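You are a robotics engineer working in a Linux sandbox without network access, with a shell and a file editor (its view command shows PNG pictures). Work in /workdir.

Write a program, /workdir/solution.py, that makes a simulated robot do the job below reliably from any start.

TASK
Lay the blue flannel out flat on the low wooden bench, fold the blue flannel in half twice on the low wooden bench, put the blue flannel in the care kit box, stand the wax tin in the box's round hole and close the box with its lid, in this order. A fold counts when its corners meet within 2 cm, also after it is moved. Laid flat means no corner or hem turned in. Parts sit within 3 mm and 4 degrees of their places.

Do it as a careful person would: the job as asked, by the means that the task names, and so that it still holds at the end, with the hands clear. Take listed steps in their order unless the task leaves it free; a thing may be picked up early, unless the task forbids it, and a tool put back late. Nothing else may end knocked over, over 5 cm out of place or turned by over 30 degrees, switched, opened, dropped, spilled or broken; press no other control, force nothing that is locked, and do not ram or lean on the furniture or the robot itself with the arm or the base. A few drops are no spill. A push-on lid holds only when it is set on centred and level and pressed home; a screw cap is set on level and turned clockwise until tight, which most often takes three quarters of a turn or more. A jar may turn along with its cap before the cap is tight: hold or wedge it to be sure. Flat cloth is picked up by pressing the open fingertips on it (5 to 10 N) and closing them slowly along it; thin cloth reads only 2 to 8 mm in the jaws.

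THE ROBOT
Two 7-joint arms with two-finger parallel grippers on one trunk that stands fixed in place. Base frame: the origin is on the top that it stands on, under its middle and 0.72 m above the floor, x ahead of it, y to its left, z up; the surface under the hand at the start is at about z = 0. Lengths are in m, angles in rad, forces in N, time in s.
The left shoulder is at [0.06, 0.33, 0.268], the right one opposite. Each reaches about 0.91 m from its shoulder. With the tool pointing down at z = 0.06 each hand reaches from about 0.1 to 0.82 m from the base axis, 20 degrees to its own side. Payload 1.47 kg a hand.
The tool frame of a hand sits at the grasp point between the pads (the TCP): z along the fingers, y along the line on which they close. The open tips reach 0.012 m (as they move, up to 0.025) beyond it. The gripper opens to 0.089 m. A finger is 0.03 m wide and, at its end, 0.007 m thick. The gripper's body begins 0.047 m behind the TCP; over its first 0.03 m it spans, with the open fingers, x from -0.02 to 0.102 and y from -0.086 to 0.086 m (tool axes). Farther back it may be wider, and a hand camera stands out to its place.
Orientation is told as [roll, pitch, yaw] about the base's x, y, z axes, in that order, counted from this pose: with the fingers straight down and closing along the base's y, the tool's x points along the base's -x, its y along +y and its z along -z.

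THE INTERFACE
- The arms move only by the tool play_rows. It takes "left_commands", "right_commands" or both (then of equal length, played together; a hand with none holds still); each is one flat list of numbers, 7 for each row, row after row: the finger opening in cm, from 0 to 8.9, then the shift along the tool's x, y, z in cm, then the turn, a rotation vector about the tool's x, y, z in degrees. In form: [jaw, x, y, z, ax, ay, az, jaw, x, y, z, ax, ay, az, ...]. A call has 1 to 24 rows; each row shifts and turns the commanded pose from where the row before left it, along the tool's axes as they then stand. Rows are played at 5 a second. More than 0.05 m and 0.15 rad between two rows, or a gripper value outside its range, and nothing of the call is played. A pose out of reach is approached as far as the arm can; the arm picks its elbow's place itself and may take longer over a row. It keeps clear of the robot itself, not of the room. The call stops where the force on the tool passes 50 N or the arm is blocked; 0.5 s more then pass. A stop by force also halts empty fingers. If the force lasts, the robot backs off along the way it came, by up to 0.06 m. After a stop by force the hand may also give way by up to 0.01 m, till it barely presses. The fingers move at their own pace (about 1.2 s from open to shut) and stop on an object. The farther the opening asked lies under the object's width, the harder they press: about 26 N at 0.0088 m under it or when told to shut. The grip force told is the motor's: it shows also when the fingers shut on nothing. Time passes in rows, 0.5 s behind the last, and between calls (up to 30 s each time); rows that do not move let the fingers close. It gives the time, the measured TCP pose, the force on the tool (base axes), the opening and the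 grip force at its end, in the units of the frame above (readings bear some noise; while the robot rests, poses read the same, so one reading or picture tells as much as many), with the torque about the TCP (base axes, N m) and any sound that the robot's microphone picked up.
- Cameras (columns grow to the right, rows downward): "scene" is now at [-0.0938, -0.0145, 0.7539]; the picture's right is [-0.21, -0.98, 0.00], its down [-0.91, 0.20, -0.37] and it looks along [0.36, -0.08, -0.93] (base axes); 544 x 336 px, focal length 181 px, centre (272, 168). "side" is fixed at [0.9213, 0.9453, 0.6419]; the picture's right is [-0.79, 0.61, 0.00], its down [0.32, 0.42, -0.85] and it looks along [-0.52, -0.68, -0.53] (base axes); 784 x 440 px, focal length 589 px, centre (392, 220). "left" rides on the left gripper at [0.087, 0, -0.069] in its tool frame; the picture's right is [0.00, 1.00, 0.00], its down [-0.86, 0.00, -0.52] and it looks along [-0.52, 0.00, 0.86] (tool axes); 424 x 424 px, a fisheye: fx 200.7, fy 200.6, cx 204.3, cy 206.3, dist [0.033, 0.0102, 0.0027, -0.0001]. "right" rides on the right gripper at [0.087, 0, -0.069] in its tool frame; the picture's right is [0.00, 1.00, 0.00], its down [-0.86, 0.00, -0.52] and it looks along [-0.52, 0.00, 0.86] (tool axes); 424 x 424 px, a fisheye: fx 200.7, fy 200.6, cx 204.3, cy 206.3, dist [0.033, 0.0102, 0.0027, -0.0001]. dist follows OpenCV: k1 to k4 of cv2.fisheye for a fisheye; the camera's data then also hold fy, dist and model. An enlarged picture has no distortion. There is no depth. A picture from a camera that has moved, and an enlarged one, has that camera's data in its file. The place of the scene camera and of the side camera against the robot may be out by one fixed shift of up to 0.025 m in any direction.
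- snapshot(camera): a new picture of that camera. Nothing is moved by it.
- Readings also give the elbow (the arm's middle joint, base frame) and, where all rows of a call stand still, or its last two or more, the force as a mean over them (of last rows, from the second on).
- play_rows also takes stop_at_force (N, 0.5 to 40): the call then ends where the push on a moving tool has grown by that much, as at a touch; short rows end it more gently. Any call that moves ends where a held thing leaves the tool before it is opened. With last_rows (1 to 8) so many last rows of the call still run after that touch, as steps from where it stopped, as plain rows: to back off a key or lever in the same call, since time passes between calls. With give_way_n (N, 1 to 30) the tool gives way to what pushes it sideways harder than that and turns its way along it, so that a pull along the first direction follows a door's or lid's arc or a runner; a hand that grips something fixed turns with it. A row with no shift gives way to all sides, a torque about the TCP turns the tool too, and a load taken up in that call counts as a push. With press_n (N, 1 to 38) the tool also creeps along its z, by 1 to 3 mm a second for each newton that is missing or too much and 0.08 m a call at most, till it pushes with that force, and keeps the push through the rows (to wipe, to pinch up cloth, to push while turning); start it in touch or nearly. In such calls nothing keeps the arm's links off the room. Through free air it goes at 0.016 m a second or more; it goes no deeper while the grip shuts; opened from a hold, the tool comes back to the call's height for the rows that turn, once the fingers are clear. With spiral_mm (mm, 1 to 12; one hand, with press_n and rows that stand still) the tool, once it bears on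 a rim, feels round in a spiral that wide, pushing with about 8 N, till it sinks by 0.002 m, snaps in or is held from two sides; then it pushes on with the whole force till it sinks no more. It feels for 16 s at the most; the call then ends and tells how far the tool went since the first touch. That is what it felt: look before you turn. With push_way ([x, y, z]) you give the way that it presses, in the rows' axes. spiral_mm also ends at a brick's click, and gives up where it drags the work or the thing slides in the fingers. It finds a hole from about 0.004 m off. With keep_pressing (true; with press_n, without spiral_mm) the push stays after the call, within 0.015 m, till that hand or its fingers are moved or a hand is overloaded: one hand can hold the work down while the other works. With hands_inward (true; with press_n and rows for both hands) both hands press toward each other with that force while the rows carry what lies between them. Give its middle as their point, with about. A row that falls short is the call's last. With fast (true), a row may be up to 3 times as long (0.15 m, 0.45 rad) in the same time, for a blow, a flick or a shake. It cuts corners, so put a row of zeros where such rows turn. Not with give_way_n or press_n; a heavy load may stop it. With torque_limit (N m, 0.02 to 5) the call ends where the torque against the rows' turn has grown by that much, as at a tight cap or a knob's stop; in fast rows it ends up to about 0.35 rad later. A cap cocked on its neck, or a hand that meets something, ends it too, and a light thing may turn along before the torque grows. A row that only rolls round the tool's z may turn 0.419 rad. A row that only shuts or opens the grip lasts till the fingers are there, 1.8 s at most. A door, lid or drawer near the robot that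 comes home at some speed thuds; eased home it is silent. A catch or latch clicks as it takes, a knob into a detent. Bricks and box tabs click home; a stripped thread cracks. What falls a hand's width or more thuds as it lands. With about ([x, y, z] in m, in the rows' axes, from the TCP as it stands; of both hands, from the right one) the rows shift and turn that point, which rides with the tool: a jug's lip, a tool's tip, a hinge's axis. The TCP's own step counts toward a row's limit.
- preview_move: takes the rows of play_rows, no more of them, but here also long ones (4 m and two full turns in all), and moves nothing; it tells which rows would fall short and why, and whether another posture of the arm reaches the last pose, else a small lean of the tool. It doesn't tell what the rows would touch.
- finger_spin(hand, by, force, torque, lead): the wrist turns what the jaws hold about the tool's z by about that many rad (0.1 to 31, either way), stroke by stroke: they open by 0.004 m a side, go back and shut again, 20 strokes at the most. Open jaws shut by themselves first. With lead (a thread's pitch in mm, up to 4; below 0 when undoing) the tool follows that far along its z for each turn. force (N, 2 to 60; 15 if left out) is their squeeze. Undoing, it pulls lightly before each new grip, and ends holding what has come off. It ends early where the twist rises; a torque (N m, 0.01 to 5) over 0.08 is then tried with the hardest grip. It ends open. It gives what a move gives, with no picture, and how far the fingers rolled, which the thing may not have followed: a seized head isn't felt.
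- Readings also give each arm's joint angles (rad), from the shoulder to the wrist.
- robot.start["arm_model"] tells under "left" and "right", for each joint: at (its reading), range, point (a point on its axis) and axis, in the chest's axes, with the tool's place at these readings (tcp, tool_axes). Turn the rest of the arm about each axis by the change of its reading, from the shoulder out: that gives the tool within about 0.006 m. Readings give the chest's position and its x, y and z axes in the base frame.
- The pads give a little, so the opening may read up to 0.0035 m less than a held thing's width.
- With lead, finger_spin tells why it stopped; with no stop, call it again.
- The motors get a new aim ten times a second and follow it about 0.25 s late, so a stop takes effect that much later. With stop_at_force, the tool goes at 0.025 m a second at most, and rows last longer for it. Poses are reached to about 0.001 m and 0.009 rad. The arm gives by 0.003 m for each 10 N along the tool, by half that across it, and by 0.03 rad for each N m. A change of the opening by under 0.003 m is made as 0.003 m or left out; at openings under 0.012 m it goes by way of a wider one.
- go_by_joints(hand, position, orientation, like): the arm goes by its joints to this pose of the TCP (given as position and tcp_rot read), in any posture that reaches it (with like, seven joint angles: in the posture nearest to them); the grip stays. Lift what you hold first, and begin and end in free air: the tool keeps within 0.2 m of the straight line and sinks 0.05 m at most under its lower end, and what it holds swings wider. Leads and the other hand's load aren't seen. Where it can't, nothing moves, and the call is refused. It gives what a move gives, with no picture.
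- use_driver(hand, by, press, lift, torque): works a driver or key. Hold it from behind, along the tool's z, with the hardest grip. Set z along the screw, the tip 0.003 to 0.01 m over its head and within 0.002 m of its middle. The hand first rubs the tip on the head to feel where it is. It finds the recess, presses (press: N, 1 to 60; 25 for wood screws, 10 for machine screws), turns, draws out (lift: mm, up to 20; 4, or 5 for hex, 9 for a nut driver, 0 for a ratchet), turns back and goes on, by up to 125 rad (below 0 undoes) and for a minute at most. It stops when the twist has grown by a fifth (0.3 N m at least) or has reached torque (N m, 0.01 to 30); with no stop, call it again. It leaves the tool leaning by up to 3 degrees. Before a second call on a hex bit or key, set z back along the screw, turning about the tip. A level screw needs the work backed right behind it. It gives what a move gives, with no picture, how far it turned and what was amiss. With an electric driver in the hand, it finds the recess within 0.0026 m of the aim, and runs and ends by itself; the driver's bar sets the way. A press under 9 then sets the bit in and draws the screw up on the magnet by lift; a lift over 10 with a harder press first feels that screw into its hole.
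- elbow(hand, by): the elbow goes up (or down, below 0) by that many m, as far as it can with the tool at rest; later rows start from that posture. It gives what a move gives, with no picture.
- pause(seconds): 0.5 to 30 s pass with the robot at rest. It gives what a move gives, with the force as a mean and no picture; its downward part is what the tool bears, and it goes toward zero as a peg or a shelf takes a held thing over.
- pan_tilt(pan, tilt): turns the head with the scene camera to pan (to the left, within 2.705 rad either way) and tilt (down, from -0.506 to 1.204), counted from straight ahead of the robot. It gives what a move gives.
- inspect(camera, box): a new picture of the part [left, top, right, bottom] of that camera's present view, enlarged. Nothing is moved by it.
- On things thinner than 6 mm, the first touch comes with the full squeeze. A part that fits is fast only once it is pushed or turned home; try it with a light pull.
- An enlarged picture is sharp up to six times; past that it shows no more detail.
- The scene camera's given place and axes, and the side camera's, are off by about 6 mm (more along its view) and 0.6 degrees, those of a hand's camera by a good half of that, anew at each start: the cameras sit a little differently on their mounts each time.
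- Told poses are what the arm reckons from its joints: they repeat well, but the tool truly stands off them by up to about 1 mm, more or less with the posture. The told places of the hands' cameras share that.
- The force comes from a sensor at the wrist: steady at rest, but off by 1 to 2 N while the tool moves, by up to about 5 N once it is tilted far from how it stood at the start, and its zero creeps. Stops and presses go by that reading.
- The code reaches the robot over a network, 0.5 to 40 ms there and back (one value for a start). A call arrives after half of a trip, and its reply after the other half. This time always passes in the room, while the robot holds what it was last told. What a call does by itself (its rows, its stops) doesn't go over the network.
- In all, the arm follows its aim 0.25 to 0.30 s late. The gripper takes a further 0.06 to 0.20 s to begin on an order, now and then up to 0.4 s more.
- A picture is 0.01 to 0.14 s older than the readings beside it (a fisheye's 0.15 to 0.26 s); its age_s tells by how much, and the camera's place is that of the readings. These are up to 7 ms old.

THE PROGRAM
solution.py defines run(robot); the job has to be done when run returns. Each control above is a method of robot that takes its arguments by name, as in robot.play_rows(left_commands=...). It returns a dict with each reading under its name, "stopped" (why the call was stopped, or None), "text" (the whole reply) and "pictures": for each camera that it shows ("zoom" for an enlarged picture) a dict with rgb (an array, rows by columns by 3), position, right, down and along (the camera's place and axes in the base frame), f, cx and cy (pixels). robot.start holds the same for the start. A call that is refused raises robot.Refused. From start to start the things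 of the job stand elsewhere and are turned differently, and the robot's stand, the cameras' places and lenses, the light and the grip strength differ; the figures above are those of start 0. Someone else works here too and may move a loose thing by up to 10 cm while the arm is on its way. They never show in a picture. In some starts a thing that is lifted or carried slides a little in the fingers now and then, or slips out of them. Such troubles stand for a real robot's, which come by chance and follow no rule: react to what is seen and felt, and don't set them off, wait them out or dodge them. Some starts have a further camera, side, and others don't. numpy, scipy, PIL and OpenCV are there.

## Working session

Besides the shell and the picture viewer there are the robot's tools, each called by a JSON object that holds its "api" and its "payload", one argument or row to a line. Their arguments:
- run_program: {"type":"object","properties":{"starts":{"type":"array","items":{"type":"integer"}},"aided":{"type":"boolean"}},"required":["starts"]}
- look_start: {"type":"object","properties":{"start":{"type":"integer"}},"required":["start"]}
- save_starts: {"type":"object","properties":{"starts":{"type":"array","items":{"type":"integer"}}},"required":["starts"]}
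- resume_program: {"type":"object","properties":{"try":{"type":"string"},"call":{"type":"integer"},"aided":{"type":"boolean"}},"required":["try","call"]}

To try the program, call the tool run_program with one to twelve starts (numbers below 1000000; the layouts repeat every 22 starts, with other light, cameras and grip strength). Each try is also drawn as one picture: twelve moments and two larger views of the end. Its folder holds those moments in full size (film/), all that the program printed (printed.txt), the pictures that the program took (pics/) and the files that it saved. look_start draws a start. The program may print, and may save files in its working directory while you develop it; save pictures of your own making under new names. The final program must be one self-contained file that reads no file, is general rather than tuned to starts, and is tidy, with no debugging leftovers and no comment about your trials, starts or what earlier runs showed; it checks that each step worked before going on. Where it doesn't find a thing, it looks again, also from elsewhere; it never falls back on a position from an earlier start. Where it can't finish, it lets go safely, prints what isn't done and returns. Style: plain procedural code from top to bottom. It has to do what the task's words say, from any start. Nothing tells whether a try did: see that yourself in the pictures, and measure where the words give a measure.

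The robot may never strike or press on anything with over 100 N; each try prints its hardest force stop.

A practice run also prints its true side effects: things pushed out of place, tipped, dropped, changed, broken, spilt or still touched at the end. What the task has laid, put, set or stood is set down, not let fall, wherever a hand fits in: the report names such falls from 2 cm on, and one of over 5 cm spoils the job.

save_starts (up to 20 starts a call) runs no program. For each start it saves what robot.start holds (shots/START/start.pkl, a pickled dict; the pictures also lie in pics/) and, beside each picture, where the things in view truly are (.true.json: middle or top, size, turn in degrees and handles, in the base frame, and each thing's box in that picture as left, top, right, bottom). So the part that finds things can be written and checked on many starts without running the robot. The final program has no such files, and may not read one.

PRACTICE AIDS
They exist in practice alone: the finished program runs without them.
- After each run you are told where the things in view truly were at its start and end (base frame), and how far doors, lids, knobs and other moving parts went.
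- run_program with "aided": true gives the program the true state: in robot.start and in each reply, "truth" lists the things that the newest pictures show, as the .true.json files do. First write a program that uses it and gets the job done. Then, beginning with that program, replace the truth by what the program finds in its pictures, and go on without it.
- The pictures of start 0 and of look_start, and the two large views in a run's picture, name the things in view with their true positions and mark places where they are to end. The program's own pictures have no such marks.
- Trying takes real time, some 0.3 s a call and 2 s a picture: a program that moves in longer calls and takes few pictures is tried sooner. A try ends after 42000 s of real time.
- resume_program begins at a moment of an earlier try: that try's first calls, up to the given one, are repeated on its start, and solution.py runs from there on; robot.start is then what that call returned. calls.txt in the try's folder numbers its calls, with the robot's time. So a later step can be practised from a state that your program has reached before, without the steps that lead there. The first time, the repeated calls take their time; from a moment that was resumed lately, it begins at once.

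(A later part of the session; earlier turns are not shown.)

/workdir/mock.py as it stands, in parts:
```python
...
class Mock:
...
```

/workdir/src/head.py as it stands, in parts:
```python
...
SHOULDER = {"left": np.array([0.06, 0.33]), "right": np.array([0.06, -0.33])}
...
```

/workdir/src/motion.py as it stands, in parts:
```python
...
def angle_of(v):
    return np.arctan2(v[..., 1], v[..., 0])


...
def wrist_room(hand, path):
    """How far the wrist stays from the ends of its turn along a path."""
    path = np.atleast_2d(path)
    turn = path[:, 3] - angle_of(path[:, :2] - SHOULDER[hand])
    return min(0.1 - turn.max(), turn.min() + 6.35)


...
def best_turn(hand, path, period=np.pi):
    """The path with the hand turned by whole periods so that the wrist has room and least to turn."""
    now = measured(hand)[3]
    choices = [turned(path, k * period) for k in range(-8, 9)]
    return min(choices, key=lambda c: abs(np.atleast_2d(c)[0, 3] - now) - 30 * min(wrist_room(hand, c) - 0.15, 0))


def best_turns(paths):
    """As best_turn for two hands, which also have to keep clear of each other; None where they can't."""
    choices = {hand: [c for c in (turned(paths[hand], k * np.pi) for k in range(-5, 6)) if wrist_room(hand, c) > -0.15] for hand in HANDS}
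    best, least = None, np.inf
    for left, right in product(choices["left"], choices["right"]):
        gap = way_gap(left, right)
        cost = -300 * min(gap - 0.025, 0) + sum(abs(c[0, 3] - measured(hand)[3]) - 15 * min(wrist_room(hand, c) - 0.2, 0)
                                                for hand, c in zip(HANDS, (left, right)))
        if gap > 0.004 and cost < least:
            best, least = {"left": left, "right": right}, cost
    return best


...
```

```bash
cd /workdir && cat src/vis.py src/clothvis.py src/devlog.py
```

```text
# ---------------------------------------------------------------- cameras

MOUNT = {"left": np.zeros(6), "right": np.zeros(6)}


def frame(pic, mount=None):
    """Place and axes (columns: right, down, along) of a picture's camera, with the mount's error taken out."""
    axes = np.stack([pic["right"], pic["down"], pic["along"]], 1)
    if mount is None:
        mount = MOUNT.get(pic.get("camera"), np.zeros(6))
    return pic["position"] + axes @ mount[:3], axes @ Rot.from_rotvec(mount[3:]).as_matrix()


def bend(pic, t):
    k = pic["dist"]
    return t * (1 + k[0] * t**2 + k[1] * t**4 + k[2] * t**6 + k[3] * t**8)


def project(pic, points, mount=None):
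    eye, axes = frame(pic, mount)
    d = (np.asarray(points, float) - eye) @ axes
    if pic.get("model") == "fisheye":
        r = np.hypot(d[..., 0], d[..., 1]) + 1e-12
        scale = bend(pic, np.arctan2(r, d[..., 2])) / r
    else:
        scale = 1 / np.maximum(d[..., 2], 1e-6)
    return d[..., :2] * scale[..., None] * [pic["f"], pic.get("fy", pic["f"])] + [pic["cx"] - HALF_PX, pic["cy"] - HALF_PX]


def rays(pic, pixels, mount=None):
    eye, axes = frame(pic, mount)
    xy = (np.asarray(pixels, float) - [pic["cx"] - HALF_PX, pic["cy"] - HALF_PX]) / [pic["f"], pic.get("fy", pic["f"])]
    if pic.get("model") == "fisheye":
        r = np.linalg.norm(xy, axis=-1, keepdims=True) + 1e-12
        grid = np.linspace(0, 1.5, 600)
        xy = xy / r * np.tan(np.interp(r, bend(pic, grid), grid))
    d = np.concatenate([xy, np.ones_like(xy[..., :1])], -1) @ axes.T
    return eye, d / np.linalg.norm(d, axis=-1, keepdims=True)


def on_plane(pic, pixels, z, mount=None):
    eye, d = rays(pic, pixels, mount)
    return eye + d * ((z - eye[2]) / d[..., 2:])


def clear_view(pic, pixels):
    """Which pixels show the room, and not the gripper or the lens's rim."""
    u, v = pixels[..., 0], pixels[..., 1]
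    h, w = pic["rgb"].shape[:2]
    ok = (u >= 1) & (v >= 1) & (u <= w - 2) & (v <= h - 2)
    if pic.get("model") == "fisheye":
        ok &= (np.hypot(u - pic["cx"], v - pic["cy"]) < 212) & (v < pic["cy"] + 22)
    return ok


def top_view(pic, centre, half, z, cell=0.001):
    """The picture laid on the plane at height z: image (rows along x, columns along y), valid mask, cell centres."""
    steps = (np.arange(int(round(2 * half / cell))) + 0.5) * cell - half
    x, y = np.meshgrid(centre[0] + steps, centre[1] + steps, indexing="ij")
    points = np.stack([x, y, np.full_like(x, z)], -1)
    uv = project(pic, points).astype(np.float32)
    image = cv2.remap(np.ascontiguousarray(pic["rgb"], np.float32), uv[..., 0], uv[..., 1], cv2.INTER_CUBIC)
    return np.clip(image, 0, 255), clear_view(pic, uv), points


def peak_offset(a, b, c):
    return 0.5 * (a - c) / min(a - 2 * b + c, -1e-9)


def long_edges(fine, valid):
    """Where a band-passed view shows the outlines of things, as against the small marks of the bench."""
    strong = ((np.abs(fine) > 0.07) & valid).astype(np.uint8)
    _, labels, stats, _ = cv2.connectedComponentsWithStats(strong)
    long = np.maximum(stats[:, cv2.CC_STAT_WIDTH], stats[:, cv2.CC_STAT_HEIGHT]) > 35
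    long[0] = False
    return long[labels]


def calibrate(camera, pics, centre):
    """Finds how the camera really sits on its hand, from the bench's marks seen with the hand turned different ways."""
    size, reach = 11, 15
    matches = []
    views = []
    for pic in pics:
        image, valid, points = top_view(pic, centre, 0.32, 0.0)
        grey = np.log(image.mean(2) + 8)
        fine = cv2.GaussianBlur(grey, (0, 0), 1.3) - cv2.GaussianBlur(grey, (0, 0), 6)
        valid &= np.linalg.norm(points[..., :2] - pic["position"][:2], axis=-1) < 1.3 * pic["position"][2]
        valid &= (image[..., 0] > image[..., 2]) & ~long_edges(fine, valid)
        views.append((fine, cv2.erode(valid.astype(np.uint8), np.ones((2 * size + 5,) * 2), borderValue=0)))
    for a, b in combinations(range(len(pics)), 2):
        both = views[a][1] & views[b][1]
        both[:size + reach] = both[-size - reach:] = both[:, :size + reach] = both[:, -size - reach:] = 0
        spots = cv2.goodFeaturesToTrack(views[a][0], 120, 0.001, 14, mask=both, blockSize=9)
        for j, i in ([] if spots is None else spots[:, 0].astype(int)):
            patch = views[a][0][i - size:i + size + 1, j - size:j + size + 1]
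            wide = size + reach
            score = cv2.matchTemplate(views[b][0][i - wide:i + wide + 1, j - wide:j + wide + 1], patch, cv2.TM_CCOEFF_NORMED)
            m, n = np.unravel_index(score.argmax(), score.shape)
            rivals = score[np.hypot(*(np.indices(score.shape) - [[[m]], [[n]]])) > 4.5].max()
            if score[m, n] < max(0.7, rivals + 0.15) or not (0 < m < 2 * reach and 0 < n < 2 * reach):
                continue
            shift = [m - reach + peak_offset(*score[m - 1:m + 2, n]), n - reach + peak_offset(*score[m, n - 1:n + 2]), 0]
            matches.append((a, b, project(pics[a], points[i, j]), project(pics[b], points[i, j] + 0.001 * np.array(shift))))
    if len(matches) < 20:
        return False
    index = np.array([m[:2] for m in matches])
    pixels = np.array([m[2:] for m in matches])

    def misfit(mount):
        seen = np.zeros((len(matches), 2, 2))
        for k, pic in enumerate(pics):
            seen[index == k] = on_plane(pic, pixels[index == k], 0.0, mount)[:, :2]
        return np.r_[(seen[:, 0] - seen[:, 1]).ravel() * 1000, mount[:3] * 100, mount[3:] * 60]

    mount = np.zeros(6)
    for scale in (3.0, 1.0, 0.4):
        mount = least_squares(misfit, mount, loss="cauchy", f_scale=scale, x_scale=0.003).x
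    agree = np.linalg.norm(misfit(mount)[:-6].reshape(-1, 2), axis=1) < 1.0
    log("calibration", len(matches), agree.sum(), np.median(np.abs(misfit(mount)[:-6])), mount * 1000)
    if agree.sum() < 15:
        return False
    MOUNT[camera] = mount
    return True

# ---------------------------------------------------------------- seeing the flannel

def tints(image):
    """Logarithms of green to red and of blue to green: colour, whatever the brightness."""
    image = cv2.GaussianBlur(image, (0, 0), 0.8) + 3
    return np.log(image[..., 1] / image[..., 0]), np.log(image[..., 2] / image[..., 1])


def cloth_mask(image, valid, least_blue=-0.13):
    """The flannel in a top view: the bluish patch that holds the most plain blue."""
    green, blue = tints(image)
    core = valid & (blue > 0.03) & (green + blue > 0.15) & (image[..., 2] > 25)
    loose = (valid & (blue > least_blue) & (green + blue > -0.12)).astype(np.uint8)
    count, labels = cv2.connectedComponents(cv2.morphologyEx(loose, cv2.MORPH_OPEN, np.ones((2, 2))) & loose, connectivity=4)
    votes = np.bincount(labels[core], minlength=count)
    votes[0] = 0
    if votes.max() < 300:
        return np.zeros_like(loose)
    mask = cv2.dilate((labels == votes.argmax()).astype(np.uint8), np.ones((3, 3))) & loose
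    outlines = cv2.findContours(mask, cv2.RETR_EXTERNAL, cv2.CHAIN_APPROX_NONE)[0]
    return cv2.drawContours(np.zeros_like(mask), [max(outlines, key=cv2.contourArea)], -1, 1, cv2.FILLED)


def outline_of(mask, points):
    """The outline of a mask in the base frame, counter-clockwise, a point every millimetre."""
    cells = max(cv2.findContours(mask, cv2.RETR_EXTERNAL, cv2.CHAIN_APPROX_NONE)[0], key=len)[:, 0]
    line = gaussian_filter1d(points[cells[:, 1], cells[:, 0], :2], 1.0, axis=0, mode="wrap")
    if cross(line, np.roll(line, -1, 0)).sum() < 0:
        line = line[::-1]
    line = np.vstack([line, line[:1]])
    run = np.r_[0, np.cumsum(np.linalg.norm(np.diff(line, axis=0), axis=1))]
    at = np.arange(0, run[-1], 0.001)
    return np.stack([np.interp(at, run, line[:, 0]), np.interp(at, run, line[:, 1])], 1)


def cross(a, b):
    return a[..., 0] * b[..., 1] - a[..., 1] * b[..., 0]


def unit(v):
    return np.asarray(v, float) / (np.linalg.norm(v) + 1e-12)


def fit_line(points):
    """Middle, direction (from the first point to the last) and scatter of a run of points."""
    middle = points.mean(0)
    _, spread, axes = np.linalg.svd(points - middle, full_matrices=False)
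    return middle, axes[0] * np.sign(axes[0] @ (points[-1] - points[0])), spread[1] / np.sqrt(len(points))


def meet(p, d, q, e):
    return p + d * cross(q - p, e) / (cross(d, e) + 1e-12)


def cloth_view(pic, centre, half=0.3, z=0.002):
    """What one picture shows of the flannel, or None."""
    image, valid, points = top_view(pic, centre, half, z)
    mask = cloth_mask(image, valid)
    if mask.sum() < 3000:
        return None
    rim = cv2.erode(valid.astype(np.uint8), np.ones((7, 7)), borderValue=0) == 0
    return {"pic": pic, "z": z, "image": image, "mask": mask, "points": points, "rim": rim, "outline": outline_of(mask, points),
            "whole": not (mask.astype(bool) & rim).any(), "area": mask.sum() * 1e-6, "centre": points[mask > 0][:, :2].mean(0)}


def sample(view, grid, xy):
    cells = np.round((np.asarray(xy) - view["points"][0, 0, :2]) / 0.001).astype(int).clip(0, len(grid) - 1)
    return grid[cells[..., 0], cells[..., 1]]


def tips_of(view):
    """The pointed places of the outline, with what tells a true corner from the end of a fold."""
    line = view["outline"]
    count = len(line)
    back, ahead = line - np.roll(line, 9, 0), np.roll(line, -9, 0) - line
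    turn = np.arctan2(cross(back, ahead), (back * ahead).sum(1))
    shade = cv2.GaussianBlur(np.log(view["image"][..., 2] + 8), (0, 0), 1.5)
    slope = np.hypot(*np.gradient(shade))
    depth = cv2.distanceTransform(view["mask"], cv2.DIST_L2, 3)
    tips = []
    for k in np.flatnonzero((turn > 0.65) & (turn == maximum_filter1d(turn, 17, mode="wrap"))):
        if sample(view, view["rim"], line[k]):
            continue
        sides = []
        for way in (1, -1):
            middle, direction, scatter = fit_line(line[(k + way * np.arange(3, 17)) % count])
            straight = 16
            for length in range(20, 64, 4):
                longer = fit_line(line[(k + way * np.arange(3, length + 1)) % count])
                if longer[2] > 0.0006:
                    break
                straight = length
                if length <= 32:
                    middle, direction, scatter = longer
            sides.append((middle, direction, straight))
        (p, d, run_d), (q, e, run_e) = sides
        point = meet(p, d, q, e)
        blunt = np.linalg.norm(point - line[k])
        if blunt > 0.008:
            point = line[k]
        inside = (np.linalg.norm(view["points"][..., :2] - point, axis=-1) < 0.035) & (depth > 4)
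        tips.append({"point": point, "inward": unit(d + e), "angle": np.degrees(np.arccos(np.clip(d @ e, -1, 1))), "blunt": blunt,
                     "straight": sorted([run_d, run_e]), "creased": np.percentile(slope[inside], 90) if inside.sum() > 20 else 0.1,
                     "along": k})
    return tips


def corners_of(view):
    """The four corners of a flannel that lies squarely, counter-clockwise, each from the two edges next to it."""
    line = view["outline"]
    rough = cv2.boxPoints(cv2.minAreaRect((line * 1000).astype(np.float32))).astype(float) / 1000
    if cross(rough[1] - rough[0], rough[2] - rough[1]) < 0:
        rough = rough[::-1]
    corners = []
    for k in range(4):
        ways = [unit(rough[(k + 1) % 4] - rough[k]), unit(rough[k - 1] - rough[k])]
        edges = []
        for way, inward in (ways, ways[::-1]):
            along, inside = (line - rough[k]) @ way, (line - rough[k]) @ inward
            near = (along > 0.018) & (along < 0.07) & (inside < np.minimum(0.8 * along, 0.035))
            edges.append(fit_line(line[near])[:2] if near.sum() > 15 else (rough[k], way))
        point = meet(*edges[0], *edges[1])
        corners.append(point if np.linalg.norm(point - rough[k]) < 0.05 else rough[k])
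    return np.array(corners)

import pickle, time, traceback
np.set_printoptions(precision=4, suppress=True, linewidth=200)
EVENTS = []
TAG = [""]
T0 = time.time()

def log(*a):
    with open("log.txt", "a") as f:
        print(f"[{ROBOT.get('clock', 0):6.1f} {time.time() - T0:5.0f}]", *a, file=f)

def note_picture(pic):
    EVENTS.append({"tag": TAG[0], "camera": pic["camera"], "position": pic["position"], "cx": pic["cx"], "clock": ROBOT["clock"], "truth": ROBOT.get("truth"),
                   "mount": {k: v.copy() for k, v in MOUNT.items()}, "pose": {h: measured(h) for h in HANDS}})
    pickle.dump(EVENTS, open("events.pkl", "wb"))

def truth(name):
    for e in [ROBOT] + EVENTS[::-1] + [ROBOT["robot"].start]:
        for t in e.get("truth") or []:
            if t["name"] == name:
                return t

def show(tag, *hands):
    for h in hands or HANDS:
        log(tag, h, measured(h), "F", ROBOT[h + "_wrist_force"], "w", ROBOT[h + "_grip_width"], ROBOT[h + "_grasp_force"], "q", ROBOT[h + "_joint angles"])

def spy(tag, point, size=0.2):
    start = ROBOT["robot"].start["pictures"]
    if "side" not in start:
        return
    TAG[0] = tag
    pic = start["side"]
    u, v = project(pic, point)
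    r = size * pic["f"] / np.linalg.norm(point - pic["position"])
    box = np.clip([u - r, v - r * 0.56, u + r, v + r * 0.56], 0, [784, 440, 784, 440])
    if box[2] - box[0] > 20 and box[3] - box[1] > 10:
        picture("side", box)
    t = truth("blue flannel")
    log(tag, "true", t["own_corners"], t["top_z"], t["lies_open"])
```

```bash
cd /workdir && cat src/plan.py src/clothact.py src/e3.py; cat build.py t_fold.py dev.py m.py mock.py
```

```text
# ---------------------------------------------------------------- where to work

def rectangle(centre, yaw, size):
    """Corners, counter-clockwise."""
    a, b = heading(yaw) * size[0] / 2, left_of(heading(yaw)) * size[1] / 2
    return np.asarray(centre)[:2] + np.array([a + b, b - a, -a - b, a - b])


def outside(shape, other):
    """How far the points of other lie beyond the best-parting edge of a convex, counter-clockwise shape."""
    edges = np.roll(shape, -1, -2) - shape
    edges = edges / np.linalg.norm(edges, axis=-1, keepdims=True)
    return cross(other[..., None, :, :] - shape[..., :, None, :], edges[..., :, None, :]).min(-1).max(-1)


def shapes_gap(a, b):
    return np.maximum(outside(a, b), outside(b, a))


def fold_plans(corners):
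    """The ways to fold a square twice: (room, first, second); each fold gives from and to for the left and the right hand."""
    plans = []
    for shift, way in product(range(4), (1, -1)):
        a, b, c, d = (corners[..., (shift + way * k) % 4, :] for k in range(4))
        first = ((a, d), (b, c))
        for open_side, back in product((0, 1), (0, 1)):
            ends = [(c, d), ((b + c) / 2, (a + d) / 2)]
            second = tuple(e[::-1] if back else e for e in (ends[open_side], ends[1 - open_side]))
            inset = [lambda p: p + 0.06 * ((a + c) / 2 - p)][0]
            room = np.min([pair_room(inset(fold[0][k]), inset(fold[1][k])) for fold in (first, second) for k in (0, 1)], 0)
            plans.append((np.minimum(room, reach_room("left", inset(second[open_side][1]))), first, second))
    return plans


def work_place(things, trailing):
    """Where to lay the flannel: its middle and the direction from the right hand to the left. trailing is +1 where the
    flannel is to lie to the left of that direction, else -1. The bench is known to reach as far as the things on it."""
    bases = [rectangle(SHOULDER[hand], 0, (0.13, 0.13)) for hand in HANDS] + [rectangle((0, 0), 0, (0.18, 0.12))]
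    bench = cv2.convexHull(np.vstack(things + bases).astype(np.float32))[:, 0].astype(float)
    x, y, yaw = (g.ravel() for g in np.meshgrid(np.arange(0.24, 0.56, 0.01), np.arange(-0.3, 0.31, 0.01), np.radians(np.arange(0, 181, 7.5))))
    centre, across = np.stack([x, y], 1), heading(yaw).T * SIDE / 2
    back = left_of(across)
    square = centre[:, None] + np.stack([across + back, back - across, -across - back, across - back], 1)
    swept = square.copy()
    swept[:, slice(0, 2) if trailing > 0 else slice(2, 4)] += (trailing * back * 0.03 / (SIDE / 2))[:, None]
    edges = np.roll(bench, -1, 0) - bench
    room = (cross(edges[:, None], swept[:, None] - bench[:, None]) / np.linalg.norm(edges, axis=1)[:, None]).min((1, 2)) + 0.02
    for thing in things + bases:
        room = np.minimum(room, shapes_gap(swept, thing))
    keep = np.argsort(-room)[:4000]
    centre, across, back, square, room, yaw = centre[keep], across[keep], trailing * back[keep], square[keep], room[keep], yaw[keep]
    arms = np.min([pair_room(centre + 0.9 * across + k * back, centre - 0.9 * across + k * back) for k in (1.2, -0.9)], 0)
    for hand, sign in zip(HANDS, (1, -1)):
        arms = np.minimum(arms, 0.645 - np.linalg.norm(centre + 0.9 * sign * across + 1.3 * back - SHOULDER[hand], axis=1))
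    arms = np.minimum(arms, np.max([plan[0] for plan in fold_plans(square)], 0))
    best = (np.minimum(room, arms + 0.015) + 0.1 * np.minimum(arms, 0.05) + 0.1 * np.minimum(room, 0.05)).argmax()
    log("work place", centre[best], np.degrees(yaw[best]), "room", room[best], "arms", arms[best])
    return centre[best], heading(yaw[best])

# ---------------------------------------------------------------- handling the flannel

def width(hand):
    return ROBOT[hand + "_grip_width"]


def pinch(grips, press=7, rows=6):
    """Presses the open fingertips on the cloth and shuts them along it. grips: for each hand, its pose before and after."""
    travel({hand: changed(g[0], z=0.1) for hand, g in grips.items()})
    if move({hand: [changed(g[0], z=0.02), changed(g[0], z=0.02)] for hand, g in grips.items()}, step=0.03):
        return False
    move({hand: g[0] for hand, g in grips.items()}, step=0.005)
    for hand in grips:
        show("before pinch", hand)
    tracks = {}
    for hand, (before, after) in grips.items():
        z = measured(hand)[2]
        tracks[hand] = [changed(before, z=z)] * 4 + list(np.linspace(changed(before, z=z), changed(after, z=z), rows + 1)[1:])
    try:
        play(tracks, press_n=press)
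    except ROBOT["robot"].Refused as e:
        log("refused", e)
        for hand in tracks:
            play({hand: tracks[hand]}, press_n=press)
    for hand in grips:
        show("pinched", hand)
    if min(ROBOT[hand + "_grasp_force"] for hand in grips) < 18:
        call("pause", seconds=0.5)
    return True


def hem_grip(point, inward, opening, outer, tilt=0.0):
    """A pinch across a hem: the inner finger stays, the outer one, which starts that far inside the hem, sweeps up to it."""
    yaw = angle_of(inward) - np.pi / 2
    return [pose(point + inward * (outer + opening / 2), 0.007, yaw, opening, -tilt * inward),
            pose(point + inward * (outer + opening - 0.002), 0.007, yaw, 0.0)]


def let_go(paths, opening=0.035):
    """Opens the fingers where the paths end and draws the hands up."""
    move({hand: changed(path[-1], jaw=opening) for hand, path in paths.items()}, rest=1)


def spread(tips, things):
    """Takes the flannel by two corners, pulls its edge straight and lays it out."""
    left, right = (tips[hand]["point"] for hand in HANDS)
    across = unit(left - right)
    trailing = 1 if cross(across, tips["body"] - (left + right) / 2) > 0 else -1
    centre, along = work_place(things, trailing)
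    back = trailing * left_of(along)
    inset, drag, apart = V["inset"], 0.045, max(np.linalg.norm(left - right) - 0.02, 0.16)
    line = centre - back * (SIDE / 2 - 0.012)
    start = line + back * (SIDE - 0.012 + drag)
    paths = {}
    for hand, sign in zip(HANDS, (1, -1)):
        tip = tips[hand]
        point, yaw = tip["point"] + inset * tip["inward"], angle_of(tip["inward"])
        to_other = angle_of(-sign * across) - yaw
        end_yaw = yaw + wrap(to_other) + wrap(angle_of(along) - angle_of(across)) - sign * trailing * V["splay"]
        paths[hand] = [pose(point, 0.007, yaw, V["heap_w"]), pose(point, 0.007, yaw, 0), pose(point, 0.12, yaw, 0),
                       pose(start + sign * along * apart / 2, SIDE + 0.025, end_yaw, 0),
                       pose(start + sign * along * 0.125, SIDE + 0.025, end_yaw, 0), pose(line + sign * along * 0.125, 0.01, end_yaw, 0)]
    paths = best_turns(paths)
    log("paths", paths)
    pinch({hand: path[:2] for hand, path in paths.items()})
    spy("heap pinch", np.r_[(left + right) / 2, 0.03], 0.16)
    move({hand: path[2:4] for hand, path in paths.items()}, step=[0.03, 0.04])
    show("up")
    move({hand: changed(paths[hand][3], xy=start + sign * along * 0.21) for hand, sign in zip(HANDS, (1, -1))}, step=0.01, stop_at_force=2.5)
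    show("taut")
    half = np.linalg.norm(measured("left")[:2] - measured("right")[:2]) / 2 - 0.003
    log("span", 2 * half)
    spy("taut", np.r_[start, 0.2], 0.32)
    for hand, sign in zip(HANDS, (1, -1)):
        top, side = paths[hand][3], sign * along * half
        paths[hand] = [changed(top, xy=start + side, z=SIDE + 0.005), changed(top, xy=line + back * drag + side, z=0.025),
                       changed(top, xy=line + side, z=0.008)]
    move(paths, step=0.03)
    show("laid")
    spy("laid", np.r_[centre, 0.03], 0.25)
    let_go(paths)
    move({hand: changed(path[-1], xy=path[-1][:2] - 0.02 * back, z=0.1, jaw=JAW[hand]) for hand, path in paths.items()})
    spy("laid free", np.r_[centre, 0.03], 0.25)
    return centre


def fold(plan, opening, outer, lateral, tilt, lean, land):
    """Carries an edge of the flannel, held at both ends, over to the opposite edge."""
    held = outer + opening
    paths = {}
    for hand, (source, target), (other_source, other_target) in zip(HANDS, plan, plan[::-1]):
        way, edge = unit(target - source), unit(other_source - source)
        inward = left_of(edge) * np.sign(cross(edge, way))
        grip = hem_grip(source + lateral * edge, inward, opening, outer, tilt)
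        begin, end = grip[1][:2], target + lateral * unit(other_target - target) - held * way
        run = np.linalg.norm(end - begin)
        arc = [(0.0, 0.012), (0.4, 0.4 * run), (0.6, 0.4 * run), (0.95, land + 0.012), (1.0, land)]
        paths[hand] = grip + [changed(grip[1], xy=begin + s * (end - begin), z=z, toward=lean * way * min(s / 0.6, 1)) for s, z in arc]
    paths = best_turns(paths)
    log("gap", way_gap(paths["left"], paths["right"]), [wrist_room(h, paths[h]) for h in HANDS])
    pinch({hand: path[:2] for hand, path in paths.items()})
    mid = (paths["left"][0][:3] + paths["right"][0][:3]) / 2
    move({hand: path[2:4] for hand, path in paths.items()}, step=0.02)
    show("carried")
    spy("fold top", (paths["left"][3][:3] + paths["right"][3][:3]) / 2 - [0, 0, 0.03], 0.2)
    move({hand: path[4:] for hand, path in paths.items()}, step=0.02)
    show("landed")
    spy("fold landed", (paths["left"][-1][:3] + paths["right"][-1][:3]) / 2, 0.18)
    let_go(paths)
    move({hand: changed(path[-1], xy=path[-1][:2] + 0.03 * way, z=0.1, jaw=JAW[hand], toward=(0, 0)) for hand, path in paths.items()}, step=0.03)
    spy("fold free", (paths["left"][-1][:3] + paths["right"][-1][:3]) / 2, 0.18)

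V = {}
ORDER = XORDER

def survey(centre):
    pics = []
    y0 = angle_of(centre - SHOULDER["left"]) - 0.4
    TAG[0] = "survey"
    for k, (ahead, aside, height) in enumerate(((0.08, 0.07, 0.33), (0.05, -0.07, 0.28), (0.03, 0.07, 0.27), (0.09, -0.07, 0.33))):
        pics.append(look_down(centre, height, y0 - 0.9 * k, ahead=ahead, aside=aside))
    calibrate("left", pics, centre)
    return pics

def true_tips(pic, which):
    t = truth("blue flannel")
    view = cloth_view(pic, t["centre"])
    found = tips_of(view)
    out = {"body": view["centre"]}
    for hand, k in zip(HANDS, which):
        c = np.array(t["own_corners"][k])
        near = min(found, key=lambda tip: np.linalg.norm(tip["point"] - c[:2]))
        log("tip", k, c, near)
        ok = np.linalg.norm(near["point"] - c[:2]) < 0.015
        out[hand] = {"point": c[:2], "inward": near["inward"] if ok else unit(view["centre"] - c[:2])}
    return out

def look(centre, height, tag):
    TAG[0] = tag
    pic = look_down(centre, height)
    view = cloth_view(pic, centre)
    c = corners_of(view)
    t = truth("blue flannel")
    oc = np.array(t["own_corners"])
    log(tag, "corners", c.tolist(), "sides", np.linalg.norm(c - np.roll(c, 1, 0), axis=1), "area", view["area"], view["whole"], "true", t["own_corners"], t["lies_open"], t["top_z"])
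    d = np.linalg.norm(oc[:, None] - oc[None], axis=-1)
    print(tag, (np.sort(d[np.triu_indices(4, 1)]) * 1000).round(), t["lies_open"], t["top_z"])
    return pic, view, c

def run(robot):
    ROBOT.update(robot.start, robot=robot)
    k = int(np.argmin(np.linalg.norm(np.array(ORDER) - robot.start["left_position"], axis=1)))
    V.update(inset=(0.012, 0.018)[k % 2], heap_w=(0.03, 0.04)[k // 2 % 2], splay=(0.78, 0.3)[k // 6])
    f1 = [(0.025, 0.004), (0.03, -0.005), (0.04, 0.004)][k % 3] + (0.008, 0.0, (0.0, 0.4)[k // 3 % 2], 0.007)
    f2 = [(0.035, -0.005, 0.005, 0.08), (0.035, 0.006, 0.005, 0.0), (0.035, -0.005, 0.005, 0.0), (0.045, -0.005, 0.005, 0.08)][k % 4] + ((0.0, 0.4)[k // 6], 0.012)
    carry = ["diag", "across", "side"][k // 4]
    print(k, V, f1, f2, carry); log(k, V, f1, f2, carry)
    try:
        inside = np.array(truth("care kit box inside")["top"][:2])
        lid = truth("maple box lid")
        things = [rectangle(inside + [-.0248, .0248], np.pi / 4, (.212, .282)), rectangle(lid["centre"], np.radians(lid["yaw"]), (.212, .282)), rectangle(truth("red wax tin")["centre"], 0, (.052, .052))]
        pics = survey(np.array(truth("blue flannel")["centre"][:2]))
        pic = pics[2]
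        for attempt in range(2):
            centre = spread(true_tips(pic, (2, 3)), things)
            pic, view, c = look(centre, 0.38, "flat")
            if truth("blue flannel")["lies_open"] > 0.95:
                break
        _, first, second = max(fold_plans(c), key=lambda p: p[0])
        fold(first, *f1)
        pic, view, c = look(np.mean(second, (0, 1)), 0.36, "fold1")
        second = [[c[np.linalg.norm(c - p, axis=1).argmin()] for p in pair] for pair in second]
        fold(second, *f2)
        ends = np.array([second[0][1], second[1][1]])
        pic, view, c = look(0.75 * ends.mean(0) + 0.25 * (second[0][0] + second[1][0]) / 2, 0.25, "fold2")
        free = np.array(truth("blue flannel")["own_corners"])[:, :2].mean(0)
        j = np.linalg.norm(c - free, axis=1).argmin()
        mid = c.mean(0)
        if carry == "side":
            other = c[np.linalg.norm(c - ends[np.linalg.norm(ends - free, axis=1).argmax()], axis=1).argmin()]
            point = (c[j] + other) / 2
            n, depth, final = unit(mid - point), 0.14, heading(-np.pi / 4)
            grip = hem_grip(point, n, 0.04, -0.005, 0.08); held = 0.035
        else:
            point = c[j]
            n, depth, final = unit(mid - point), 0.198, heading(0)
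            if carry == "diag":
                grip = hem_grip(point, n, 0.045, -0.003, 0.08); held = 0.042
            else:
                grip = [pose(point + n * 0.022, 0.008, angle_of(n), j_) for j_ in (0.06, 0)]; held = 0.022
        hang = depth - held
        end = inside - final * (depth / 2 - held) + heading(np.pi / 4) * (0.008 if carry != "side" else 0)
        options = []
        for extra in (-1, 0, 1):
            yaw = grip[1][3] + wrap(angle_of(final) - angle_of(n)) + 2 * np.pi * extra
            path = grip + [changed(grip[1], z=0.02), changed(grip[1], xy=grip[1][:2] + n * hang * 0.8, z=hang), changed(grip[1], xy=grip[1][:2] + n * hang * 0.8, z=hang + 0.075),
                           pose(end + final * (hang + 0.015), hang + 0.075, yaw, 0, -0.45 * final), pose(end + final * (hang + 0.015), hang + 0.015, yaw, 0, -0.45 * final),
                           pose(end + final * 0.025, 0.04, yaw, 0, -0.15 * final), pose(end, 0.018, yaw, 0)]
            path = best_turn("left", path)
            options.append((min(wrist_room("left", path), 0.1) * 30 - abs(yaw - grip[1][3]), extra, path))
        path = max(options)[2]
        log("carry path", path, wrist_room("left", path))
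        pinch({"left": path[:2]})
        move({"left": path[2:5]}, step=0.025)
        show("hanging", "left")
        spy("hanging", path[4][:3] - [0, 0, 0.07], 0.2)
        move({"left": path[5]}, step=0.035)
        show("over box", "left")
        spy("over box", path[5][:3] - [0, 0, 0.1], 0.25)
        move({"left": path[6:]}, step=0.02)
        show("in box", "left")
        spy("in box", np.r_[inside, 0.03], 0.18)
        let_go({"left": path}, 0.025)
        move({"left": changed(path[-1], z=0.12, jaw=0.025)}, step=0.03)
        spy("in box free", np.r_[inside, 0.03], 0.18)
        look(inside, 0.27, "boxed")
    except Exception:
        print(traceback.format_exc()[-500:])
    print("real", round(time.time() - T0))
import sys,pickle,ast
main=sys.argv[1]; starts=[int(a) for a in sys.argv[2:]]
import os
parts=['head','devlog','vis','clothvis','motion','plan']+[p for p in ('rigid','clothact','rigidact') if os.path.exists(f'/workdir/src/{p}.py')]+[main]
s='\n'.join(open(f'/workdir/src/{p}.py').read() for p in parts)
s=s.replace('XORDER',str([pickle.load(open(f'/workdir/shots/{i}/start.pkl','rb'))['left_position'] for i in starts]))
ast.parse(s); open('/workdir/solution.py','w').write(s)
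import os,numpy as np
from mock import Mock
os.chdir('/tmp/mock')
for i in range(22):
    g={};exec(open('/workdir/solution.py').read(),g);m=Mock(i);g['ROBOT'].update(m.start,robot=m)
    out=[]
    g['log']=lambda *a: out.append(a) if a[0] in('gap','work place') else None
    g['spy']=lambda *a:None
    t=g['truth'];rect=g['rectangle']
    inside = np.array(t("care kit box inside")["top"][:2]);lid = t("maple box lid")
    things = [rect(inside + [-.0248, .0248], np.pi / 4, (.212, .282)), rect(lid["centre"], np.radians(lid["yaw"]), (.212, .282)), rect(t("red wax tin")["centre"], 0, (.052, .052))]
    c,al=g['work_place'](things,-1)
    sq=rect(c,g['angle_of'](al),(.28,.28))
    r,f,s=max(g['fold_plans'](sq),key=lambda p:p[0])
    g['fold'](f,.03,0,.008,0,.4,.007); g['fold'](s,.035,0,.005,0.08,.4,.012)
    print(i,out[0][1],'%.0f room %.3f arms %.3f'%(out[0][2],out[0][4],out[0][6]),*['| gap %.3f wr %.2f %.2f'%(o[1],*o[2]) for o in out[1:]])
import glob,json,sys,pickle,os,time
from m import montage
for _f in ('head','vis','clothvis','motion','plan','rigid'):
    if os.path.exists(f'/workdir/src/{_f}.py'): exec(open(f'/workdir/src/{_f}.py').read())
np.set_printoptions(precision=4,suppress=True,linewidth=170)
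def log(*a): print(*a)
def loadpic(f,camera=None):
    p=json.load(open(f.replace('.png','.json')))
    for k in('position','right','down','along'):p[k]=np.array(p[k])
    p['rgb']=cv2.imread(f)[...,::-1].copy()
    p['camera']=camera or f.split('_')[-1][:-4]
    return p
def load(i):
    s=pickle.load(open(f'/workdir/shots/{i}/start.pkl','rb'));th={}
    for f in glob.glob(f'/workdir/shots/{i}/pics/*.true.json'):
        for t in json.load(open(f))['things']: th[t['name']]=t
    for k,p in s['pictures'].items(): p['camera']=k
    return s,th
def events(d):
    ev=pickle.load(open(glob.glob(d+'/**/events.pkl',recursive=True)[0],'rb'))
    fs=[f for f in sorted(glob.glob(d+'/pics/*.png')) if not os.path.basename(f).startswith('000_')]
    fs=fs[-len(ev):] if len(fs)>len(ev) and 'resum' in d else fs
    for e,f in zip(ev,fs): e['file']=f
    return ev
def evpic(e):
    MOUNT.update(e['mount']); return loadpic(e['file'],e['camera'])
def etruth(e,name):
    for t in e['truth'] or []:
        if t['name']==name: return t
def disp(im): return np.ascontiguousarray(np.clip(im,0,255).astype(np.uint8)[::-1,::-1,::-1])
def dpx(c,half,P,cell=0.001): return (int(round((c[1]+half-P[1])/cell-.5)),int(round((c[0]+half-P[0])/cell-.5)))
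def label(im,t):
    im=np.ascontiguousarray(im); cv2.putText(im,t,(3,16),0,.55,(0,0,0),3); cv2.putText(im,t,(3,16),0,.55,(255,255,255),1); return im
import sys,cv2,numpy as np
def montage(ims,cols,out,scale=1):
    ims=[cv2.resize(i,None,fx=scale,fy=scale,interpolation=cv2.INTER_AREA if scale<1 else cv2.INTER_CUBIC) for i in ims]
    h=max(i.shape[0] for i in ims);w=max(i.shape[1] for i in ims)
    rows=(len(ims)+cols-1)//cols
    M=np.zeros((rows*h,cols*w,3),np.uint8)
    for k,i in enumerate(ims):
        M[k//cols*h:k//cols*h+i.shape[0],k%cols*w:k%cols*w+i.shape[1]]=i
    cv2.imwrite(out,M)
if __name__=='__main__':
    out,cols,scale=sys.argv[1],int(sys.argv[2]),float(sys.argv[3])
    montage([cv2.imread(f) for f in sys.argv[4:]],cols,out,scale)
"""Kinematic stand-in for the robot: checks row limits and lets the code paths run (pictures are the start's)."""
import sys,pickle,numpy as np,glob,json,os
from scipy.spatial.transform import Rotation as Rot
R0=np.diag([-1.,1,-1])
class Mock:
    class Refused(Exception): pass
    def __init__(s,i):
        s.start=pickle.load(open(f'/workdir/shots/{i}/start.pkl','rb')); th={}
        for f in glob.glob(f'/workdir/shots/{i}/pics/*.true.json'):
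            for t in json.load(open(f))['things']: th[t['name']]=t
        s.start['truth']=list(th.values()); s.r={k:v for k,v in s.start.items() if k!='pictures'}
    def play_rows(s,fast=False,**k):
        for h in('left','right'):
            if h+'_commands' not in k: continue
            rows=np.array(k[h+'_commands']).reshape(-1,7); assert len(rows)<=24
            p=np.array(s.r[h+'_position']);R=Rot.from_euler('xyz',s.r[h+'_tcp_rot']).as_matrix()@R0
            q=list(s.r[h+'_joint angles']); sh=np.array([.06,.33 if h=='left' else -.33])
            for r in rows:
                m=3 if fast else 1
                assert np.linalg.norm(r[1:4])<=5*m and np.radians(np.linalg.norm(r[4:]))<=.15*m and 0<=r[0]<=8.9,r
                a0=np.arctan2(*(p[:2]-sh)[::-1]); p=p+R@r[1:4]/100;R=R@Rot.from_rotvec(r[4:],degrees=True).as_matrix()
                q[6]+=(-np.radians(r[6])-(np.arctan2(*(p[:2]-sh)[::-1])-a0))*(1 if h=='left' else -1)
            s.r[h+'_position']=list(p);s.r[h+'_tcp_rot']=list(Rot.from_matrix(R@R0).as_euler('xyz'));s.r[h+'_joint angles']=q
            s.r[h+'_grip_width']=max(rows[-1,0]/100,.002);s.r[h+'_grasp_force']=25
        s.r['clock']+=len(rows)*.2+.5
        return dict(s.r,pictures={})
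    def pause(s,seconds): return dict(s.r,pictures={})
    def pan_tilt(s,**k): return dict(s.r,pictures={})
    def snapshot(s,camera): return dict(s.r,pictures={camera:s.start['pictures']['right' if camera=='left' else camera]})
    def inspect(s,camera,box): return dict(s.r,pictures={'zoom':s.start['pictures'][camera]})
if __name__=='__main__':
    os.makedirs('/tmp/mock',exist_ok=True);os.chdir('/tmp/mock')
    for i in sys.argv[1:]:
        if os.path.exists('log.txt'): os.remove('log.txt')
        g={};exec(open('/workdir/solution.py').read(),g);m=Mock(int(i));g['run'](m);print(i,'clock',m.r['clock'])
```

```bash
cd /workdir && python3 - <<'E'
s=open('src/motion.py').read()
s=s.replace("return min(0.1 - turn.max(), turn.min() + 6.35)","return min(0.3 - turn.max(), turn.min() + 6.55)")
s=s.replace("- 15 * min(wrist_room(hand, c) - 0.2, 0)","- 15 * min(wrist_room(hand, c) - 0.4, 0)")
s=s.replace("- 30 * min(wrist_room(hand, c) - 0.15, 0))","- 30 * min(wrist_room(hand, c) - 0.35, 0))")
open('src/motion.py','w').write(s)
E
python3 build.py e3 0 1 2 3 4 5 7 8 10 11 12 13; mkdir -p /tmp/mock; timeout 500 python3 t_fold.py
```

```text
0 [0.33 0.12] 38 room 0.053 arms 0.032 | gap 0.116 wr 2.33 0.53 | gap 0.012 wr 0.19 1.68
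1 [0.38 0.17] 38 room 0.031 arms 0.017 | gap 0.095 wr 2.46 0.51 | gap 0.012 wr 0.40 1.69
2 [0.4 0.1] 53 room 0.045 arms 0.030 | gap 0.087 wr 2.16 3.13 | gap 0.012 wr -0.04 1.84
3 [0.41 0.15] 38 room 0.018 arms 0.008 | gap 0.097 wr 2.44 0.43 | gap 0.012 wr 0.43 1.76
4 [0.34 0.16] 45 room 0.050 arms 0.032 | gap 0.117 wr 2.33 0.39 | gap 0.012 wr 0.16 1.81
5 [0.32 0.15] 45 room 0.030 arms 0.032 | gap 0.124 wr 2.29 0.42 | gap 0.012 wr 0.09 1.79
6 [0.35 0.14] 60 room 0.033 arms 0.022 | gap 0.087 wr 2.11 3.12 | gap 0.012 wr -0.12 1.85
7 [0.38 0.09] 53 room 0.066 arms 0.032 | gap 0.087 wr 2.12 3.13 | gap 0.012 wr -0.12 1.82
8 [0.4 0.1] 53 room 0.044 arms 0.030 | gap 0.087 wr 2.16 3.13 | gap 0.012 wr -0.04 1.84
9 [0.34 0.18] 45 room 0.032 arms 0.017 | gap 0.111 wr 2.37 0.42 | gap 0.012 wr 0.20 1.77
10 [0.31 0.16] 45 room 0.037 arms 0.022 | gap 0.122 wr 2.30 0.45 | gap 0.012 wr 0.09 1.75Traceback (most recent call last):
  File "/workdir/t_fold.py", line 15, in <module>
    g['fold'](f,.03,0,.008,0,.4,.007); g['fold'](s,.035,0,.005,0.08,.4,.012)
                                       ~~~~~~~~~^^^^^^^^^^^^^^^^^^^^^^^^^^^^
  File "<string>", line 682, in fold
TypeError: 'NoneType' object is not subscriptable
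```

```bash
cd /workdir && cat > /tmp/t11.py <<'E'
import os,sys,numpy as np
sys.path.insert(0,'/workdir')
from mock import Mock
os.chdir('/tmp/mock')
for i in (11,):
    g={};exec(open('/workdir/solution.py').read(),g);m=Mock(i);g['ROBOT'].update(m.start,robot=m)
    g['log']=lambda *a: print(*a) if a[0] in('gap','work place') else None
    g['spy']=lambda *a:None
    t=g['truth'];rect=g['rectangle']
    inside = np.array(t("care kit box inside")["top"][:2]);lid = t("maple box lid")
    things = [rect(inside + [-.0248, .0248], np.pi / 4, (.212, .282)), rect(lid["centre"], np.radians(lid["yaw"]), (.212, .282)), rect(t("red wax tin")["centre"], 0, (.052, .052))]
    c,al=g['work_place'](things,-1)
    sq=rect(c,g['angle_of'](al),(.28,.28))
    for p in sorted(g['fold_plans'](sq),key=lambda p:-p[0])[:4]: print(p[0],np.array(p[1]).round(2).tolist(),np.array(p[2]).round(2).tolist())
    bt=g['best_turns']
    def spy(paths):
        for h in paths:
            for k in range(-5,6):
                c=g['turned'](paths[h],k*np.pi); w=g['wrist_room'](h,c)
                if w>-.6: print(h,k,round(w,2),c[0,3].round(2))
        return bt(paths)
    g['best_turns']=spy
    r,f,s=max(g['fold_plans'](sq),key=lambda p:p[0])
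    g['fold'](f,.03,0,.008,0,.4,.007); g['fold'](s,.035,0,.005,0.08,.4,.012)
E
python3 /tmp/t11.py
```

```text
work place [0.35 0.16] 59.99999999999999 room 0.019534169343503528 arms 0.009020596397246505
0.009020596397246505 [[[0.54, 0.21], [0.3, 0.35]], [[0.4, -0.03], [0.16, 0.11]]] [[[0.16, 0.11], [0.3, 0.35]], [[0.28, 0.04], [0.42, 0.28]]]
0.009020596397246505 [[[0.54, 0.21], [0.3, 0.35]], [[0.4, -0.03], [0.16, 0.11]]] [[[0.3, 0.35], [0.16, 0.11]], [[0.42, 0.28], [0.28, 0.04]]]
-0.004358923297896999 [[[0.3, 0.35], [0.54, 0.21]], [[0.16, 0.11], [0.4, -0.03]]] [[[0.28, 0.04], [0.42, 0.28]], [[0.4, -0.03], [0.54, 0.21]]]
-0.004358923297896999 [[[0.3, 0.35], [0.54, 0.21]], [[0.16, 0.11], [0.4, -0.03]]] [[[0.42, 0.28], [0.28, 0.04]], [[0.54, 0.21], [0.4, -0.03]]]
left -2 1.32 -5.24
left -1 2.15 -2.09
right -2 0.03 -5.24
right -1 3.15 -2.09
right 0 0.01 1.05
gap 0.08683693855919192 [np.float64(2.1451204841636096), np.float64(3.1502583002020703)]
left -2 -0.21 -6.81
left -1 2.89 -3.67
left 0 -0.26 -0.52
right -1 1.84 -3.67
right 0 1.87 -0.52Traceback (most recent call last):
  File "/tmp/t11.py", line 24, in <module>
    g['fold'](f,.03,0,.008,0,.4,.007); g['fold'](s,.035,0,.005,0.08,.4,.012)
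                                       ~~~~~~~~~^^^^^^^^^^^^^^^^^^^^^^^^^^^^
  File "<string>", line 682, in fold
TypeError: 'NoneType' object is not subscriptable
```

```bash
cd /workdir && python3 - <<'E'
s=open('src/motion.py').read()
s=s.replace("""    turn = path[:, 3] - angle_of(path[:, :2] - SHOULDER[hand])
    return min(0.3 - turn.max(), turn.min() + 6.55)""","""    out = path[:, :2] - SHOULDER[hand]
    swivel = np.interp(np.linalg.norm(out, axis=1), [0.23, 0.3, 0.4, 0.68], [0.2, 0.7, 0.75, 0.35])
    return (np.pi + swivel - np.abs(path[:, 3] - angle_of(out) + np.pi)).min()""")
s=s.replace("- 15 * min(wrist_room(hand, c) - 0.4, 0)","- 15 * min(wrist_room(hand, c) - 0.7, 0)")
s=s.replace("- 30 * min(wrist_room(hand, c) - 0.35, 0))","- 30 * min(wrist_room(hand, c) - 0.7, 0))")
s=s.replace("if wrist_room(hand, c) > -0.15]","if wrist_room(hand, c) > -0.05]")
open('src/motion.py','w').write(s)
E
sed -i 's/options.append((min(wrist_room("left", path), 0.1) \* 30/options.append((min(wrist_room("left", path), 0.5) * 30/' src/e3.py
python3 build.py e3 0 1 2 3 4 5 7 8 10 11 12 13; timeout 500 python3 t_fold.py
```

```text
0 [0.33 0.12] 38 room 0.053 arms 0.032 | gap 0.116 wr 2.65 0.96 | gap 0.012 wr 0.61 1.94
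1 [0.38 0.17] 38 room 0.031 arms 0.017 | gap 0.095 wr 2.74 0.91 | gap 0.012 wr 0.82 1.84
2 [0.4 0.1] 53 room 0.045 arms 0.030 | gap 0.087 wr 2.38 3.53 | gap 0.012 wr 0.30 1.96
3 [0.41 0.15] 38 room 0.018 arms 0.008 | gap 0.097 wr 2.67 0.82 | gap 0.012 wr 0.86 1.88
4 [0.34 0.16] 45 room 0.050 arms 0.032 | gap 0.117 wr 2.67 0.82 | gap 0.012 wr 0.58 1.94
5 [0.32 0.15] 45 room 0.030 arms 0.032 | gap 0.124 wr 2.65 0.86 | gap 0.012 wr 0.51 1.96Traceback (most recent call last):
  File "/workdir/t_fold.py", line 15, in <module>
    g['fold'](f,.03,0,.008,0,.4,.007); g['fold'](s,.035,0,.005,0.08,.4,.012)
                                       ~~~~~~~~~^^^^^^^^^^^^^^^^^^^^^^^^^^^^
  File "<string>", line 683, in fold
TypeError: 'NoneType' object is not subscriptable
```

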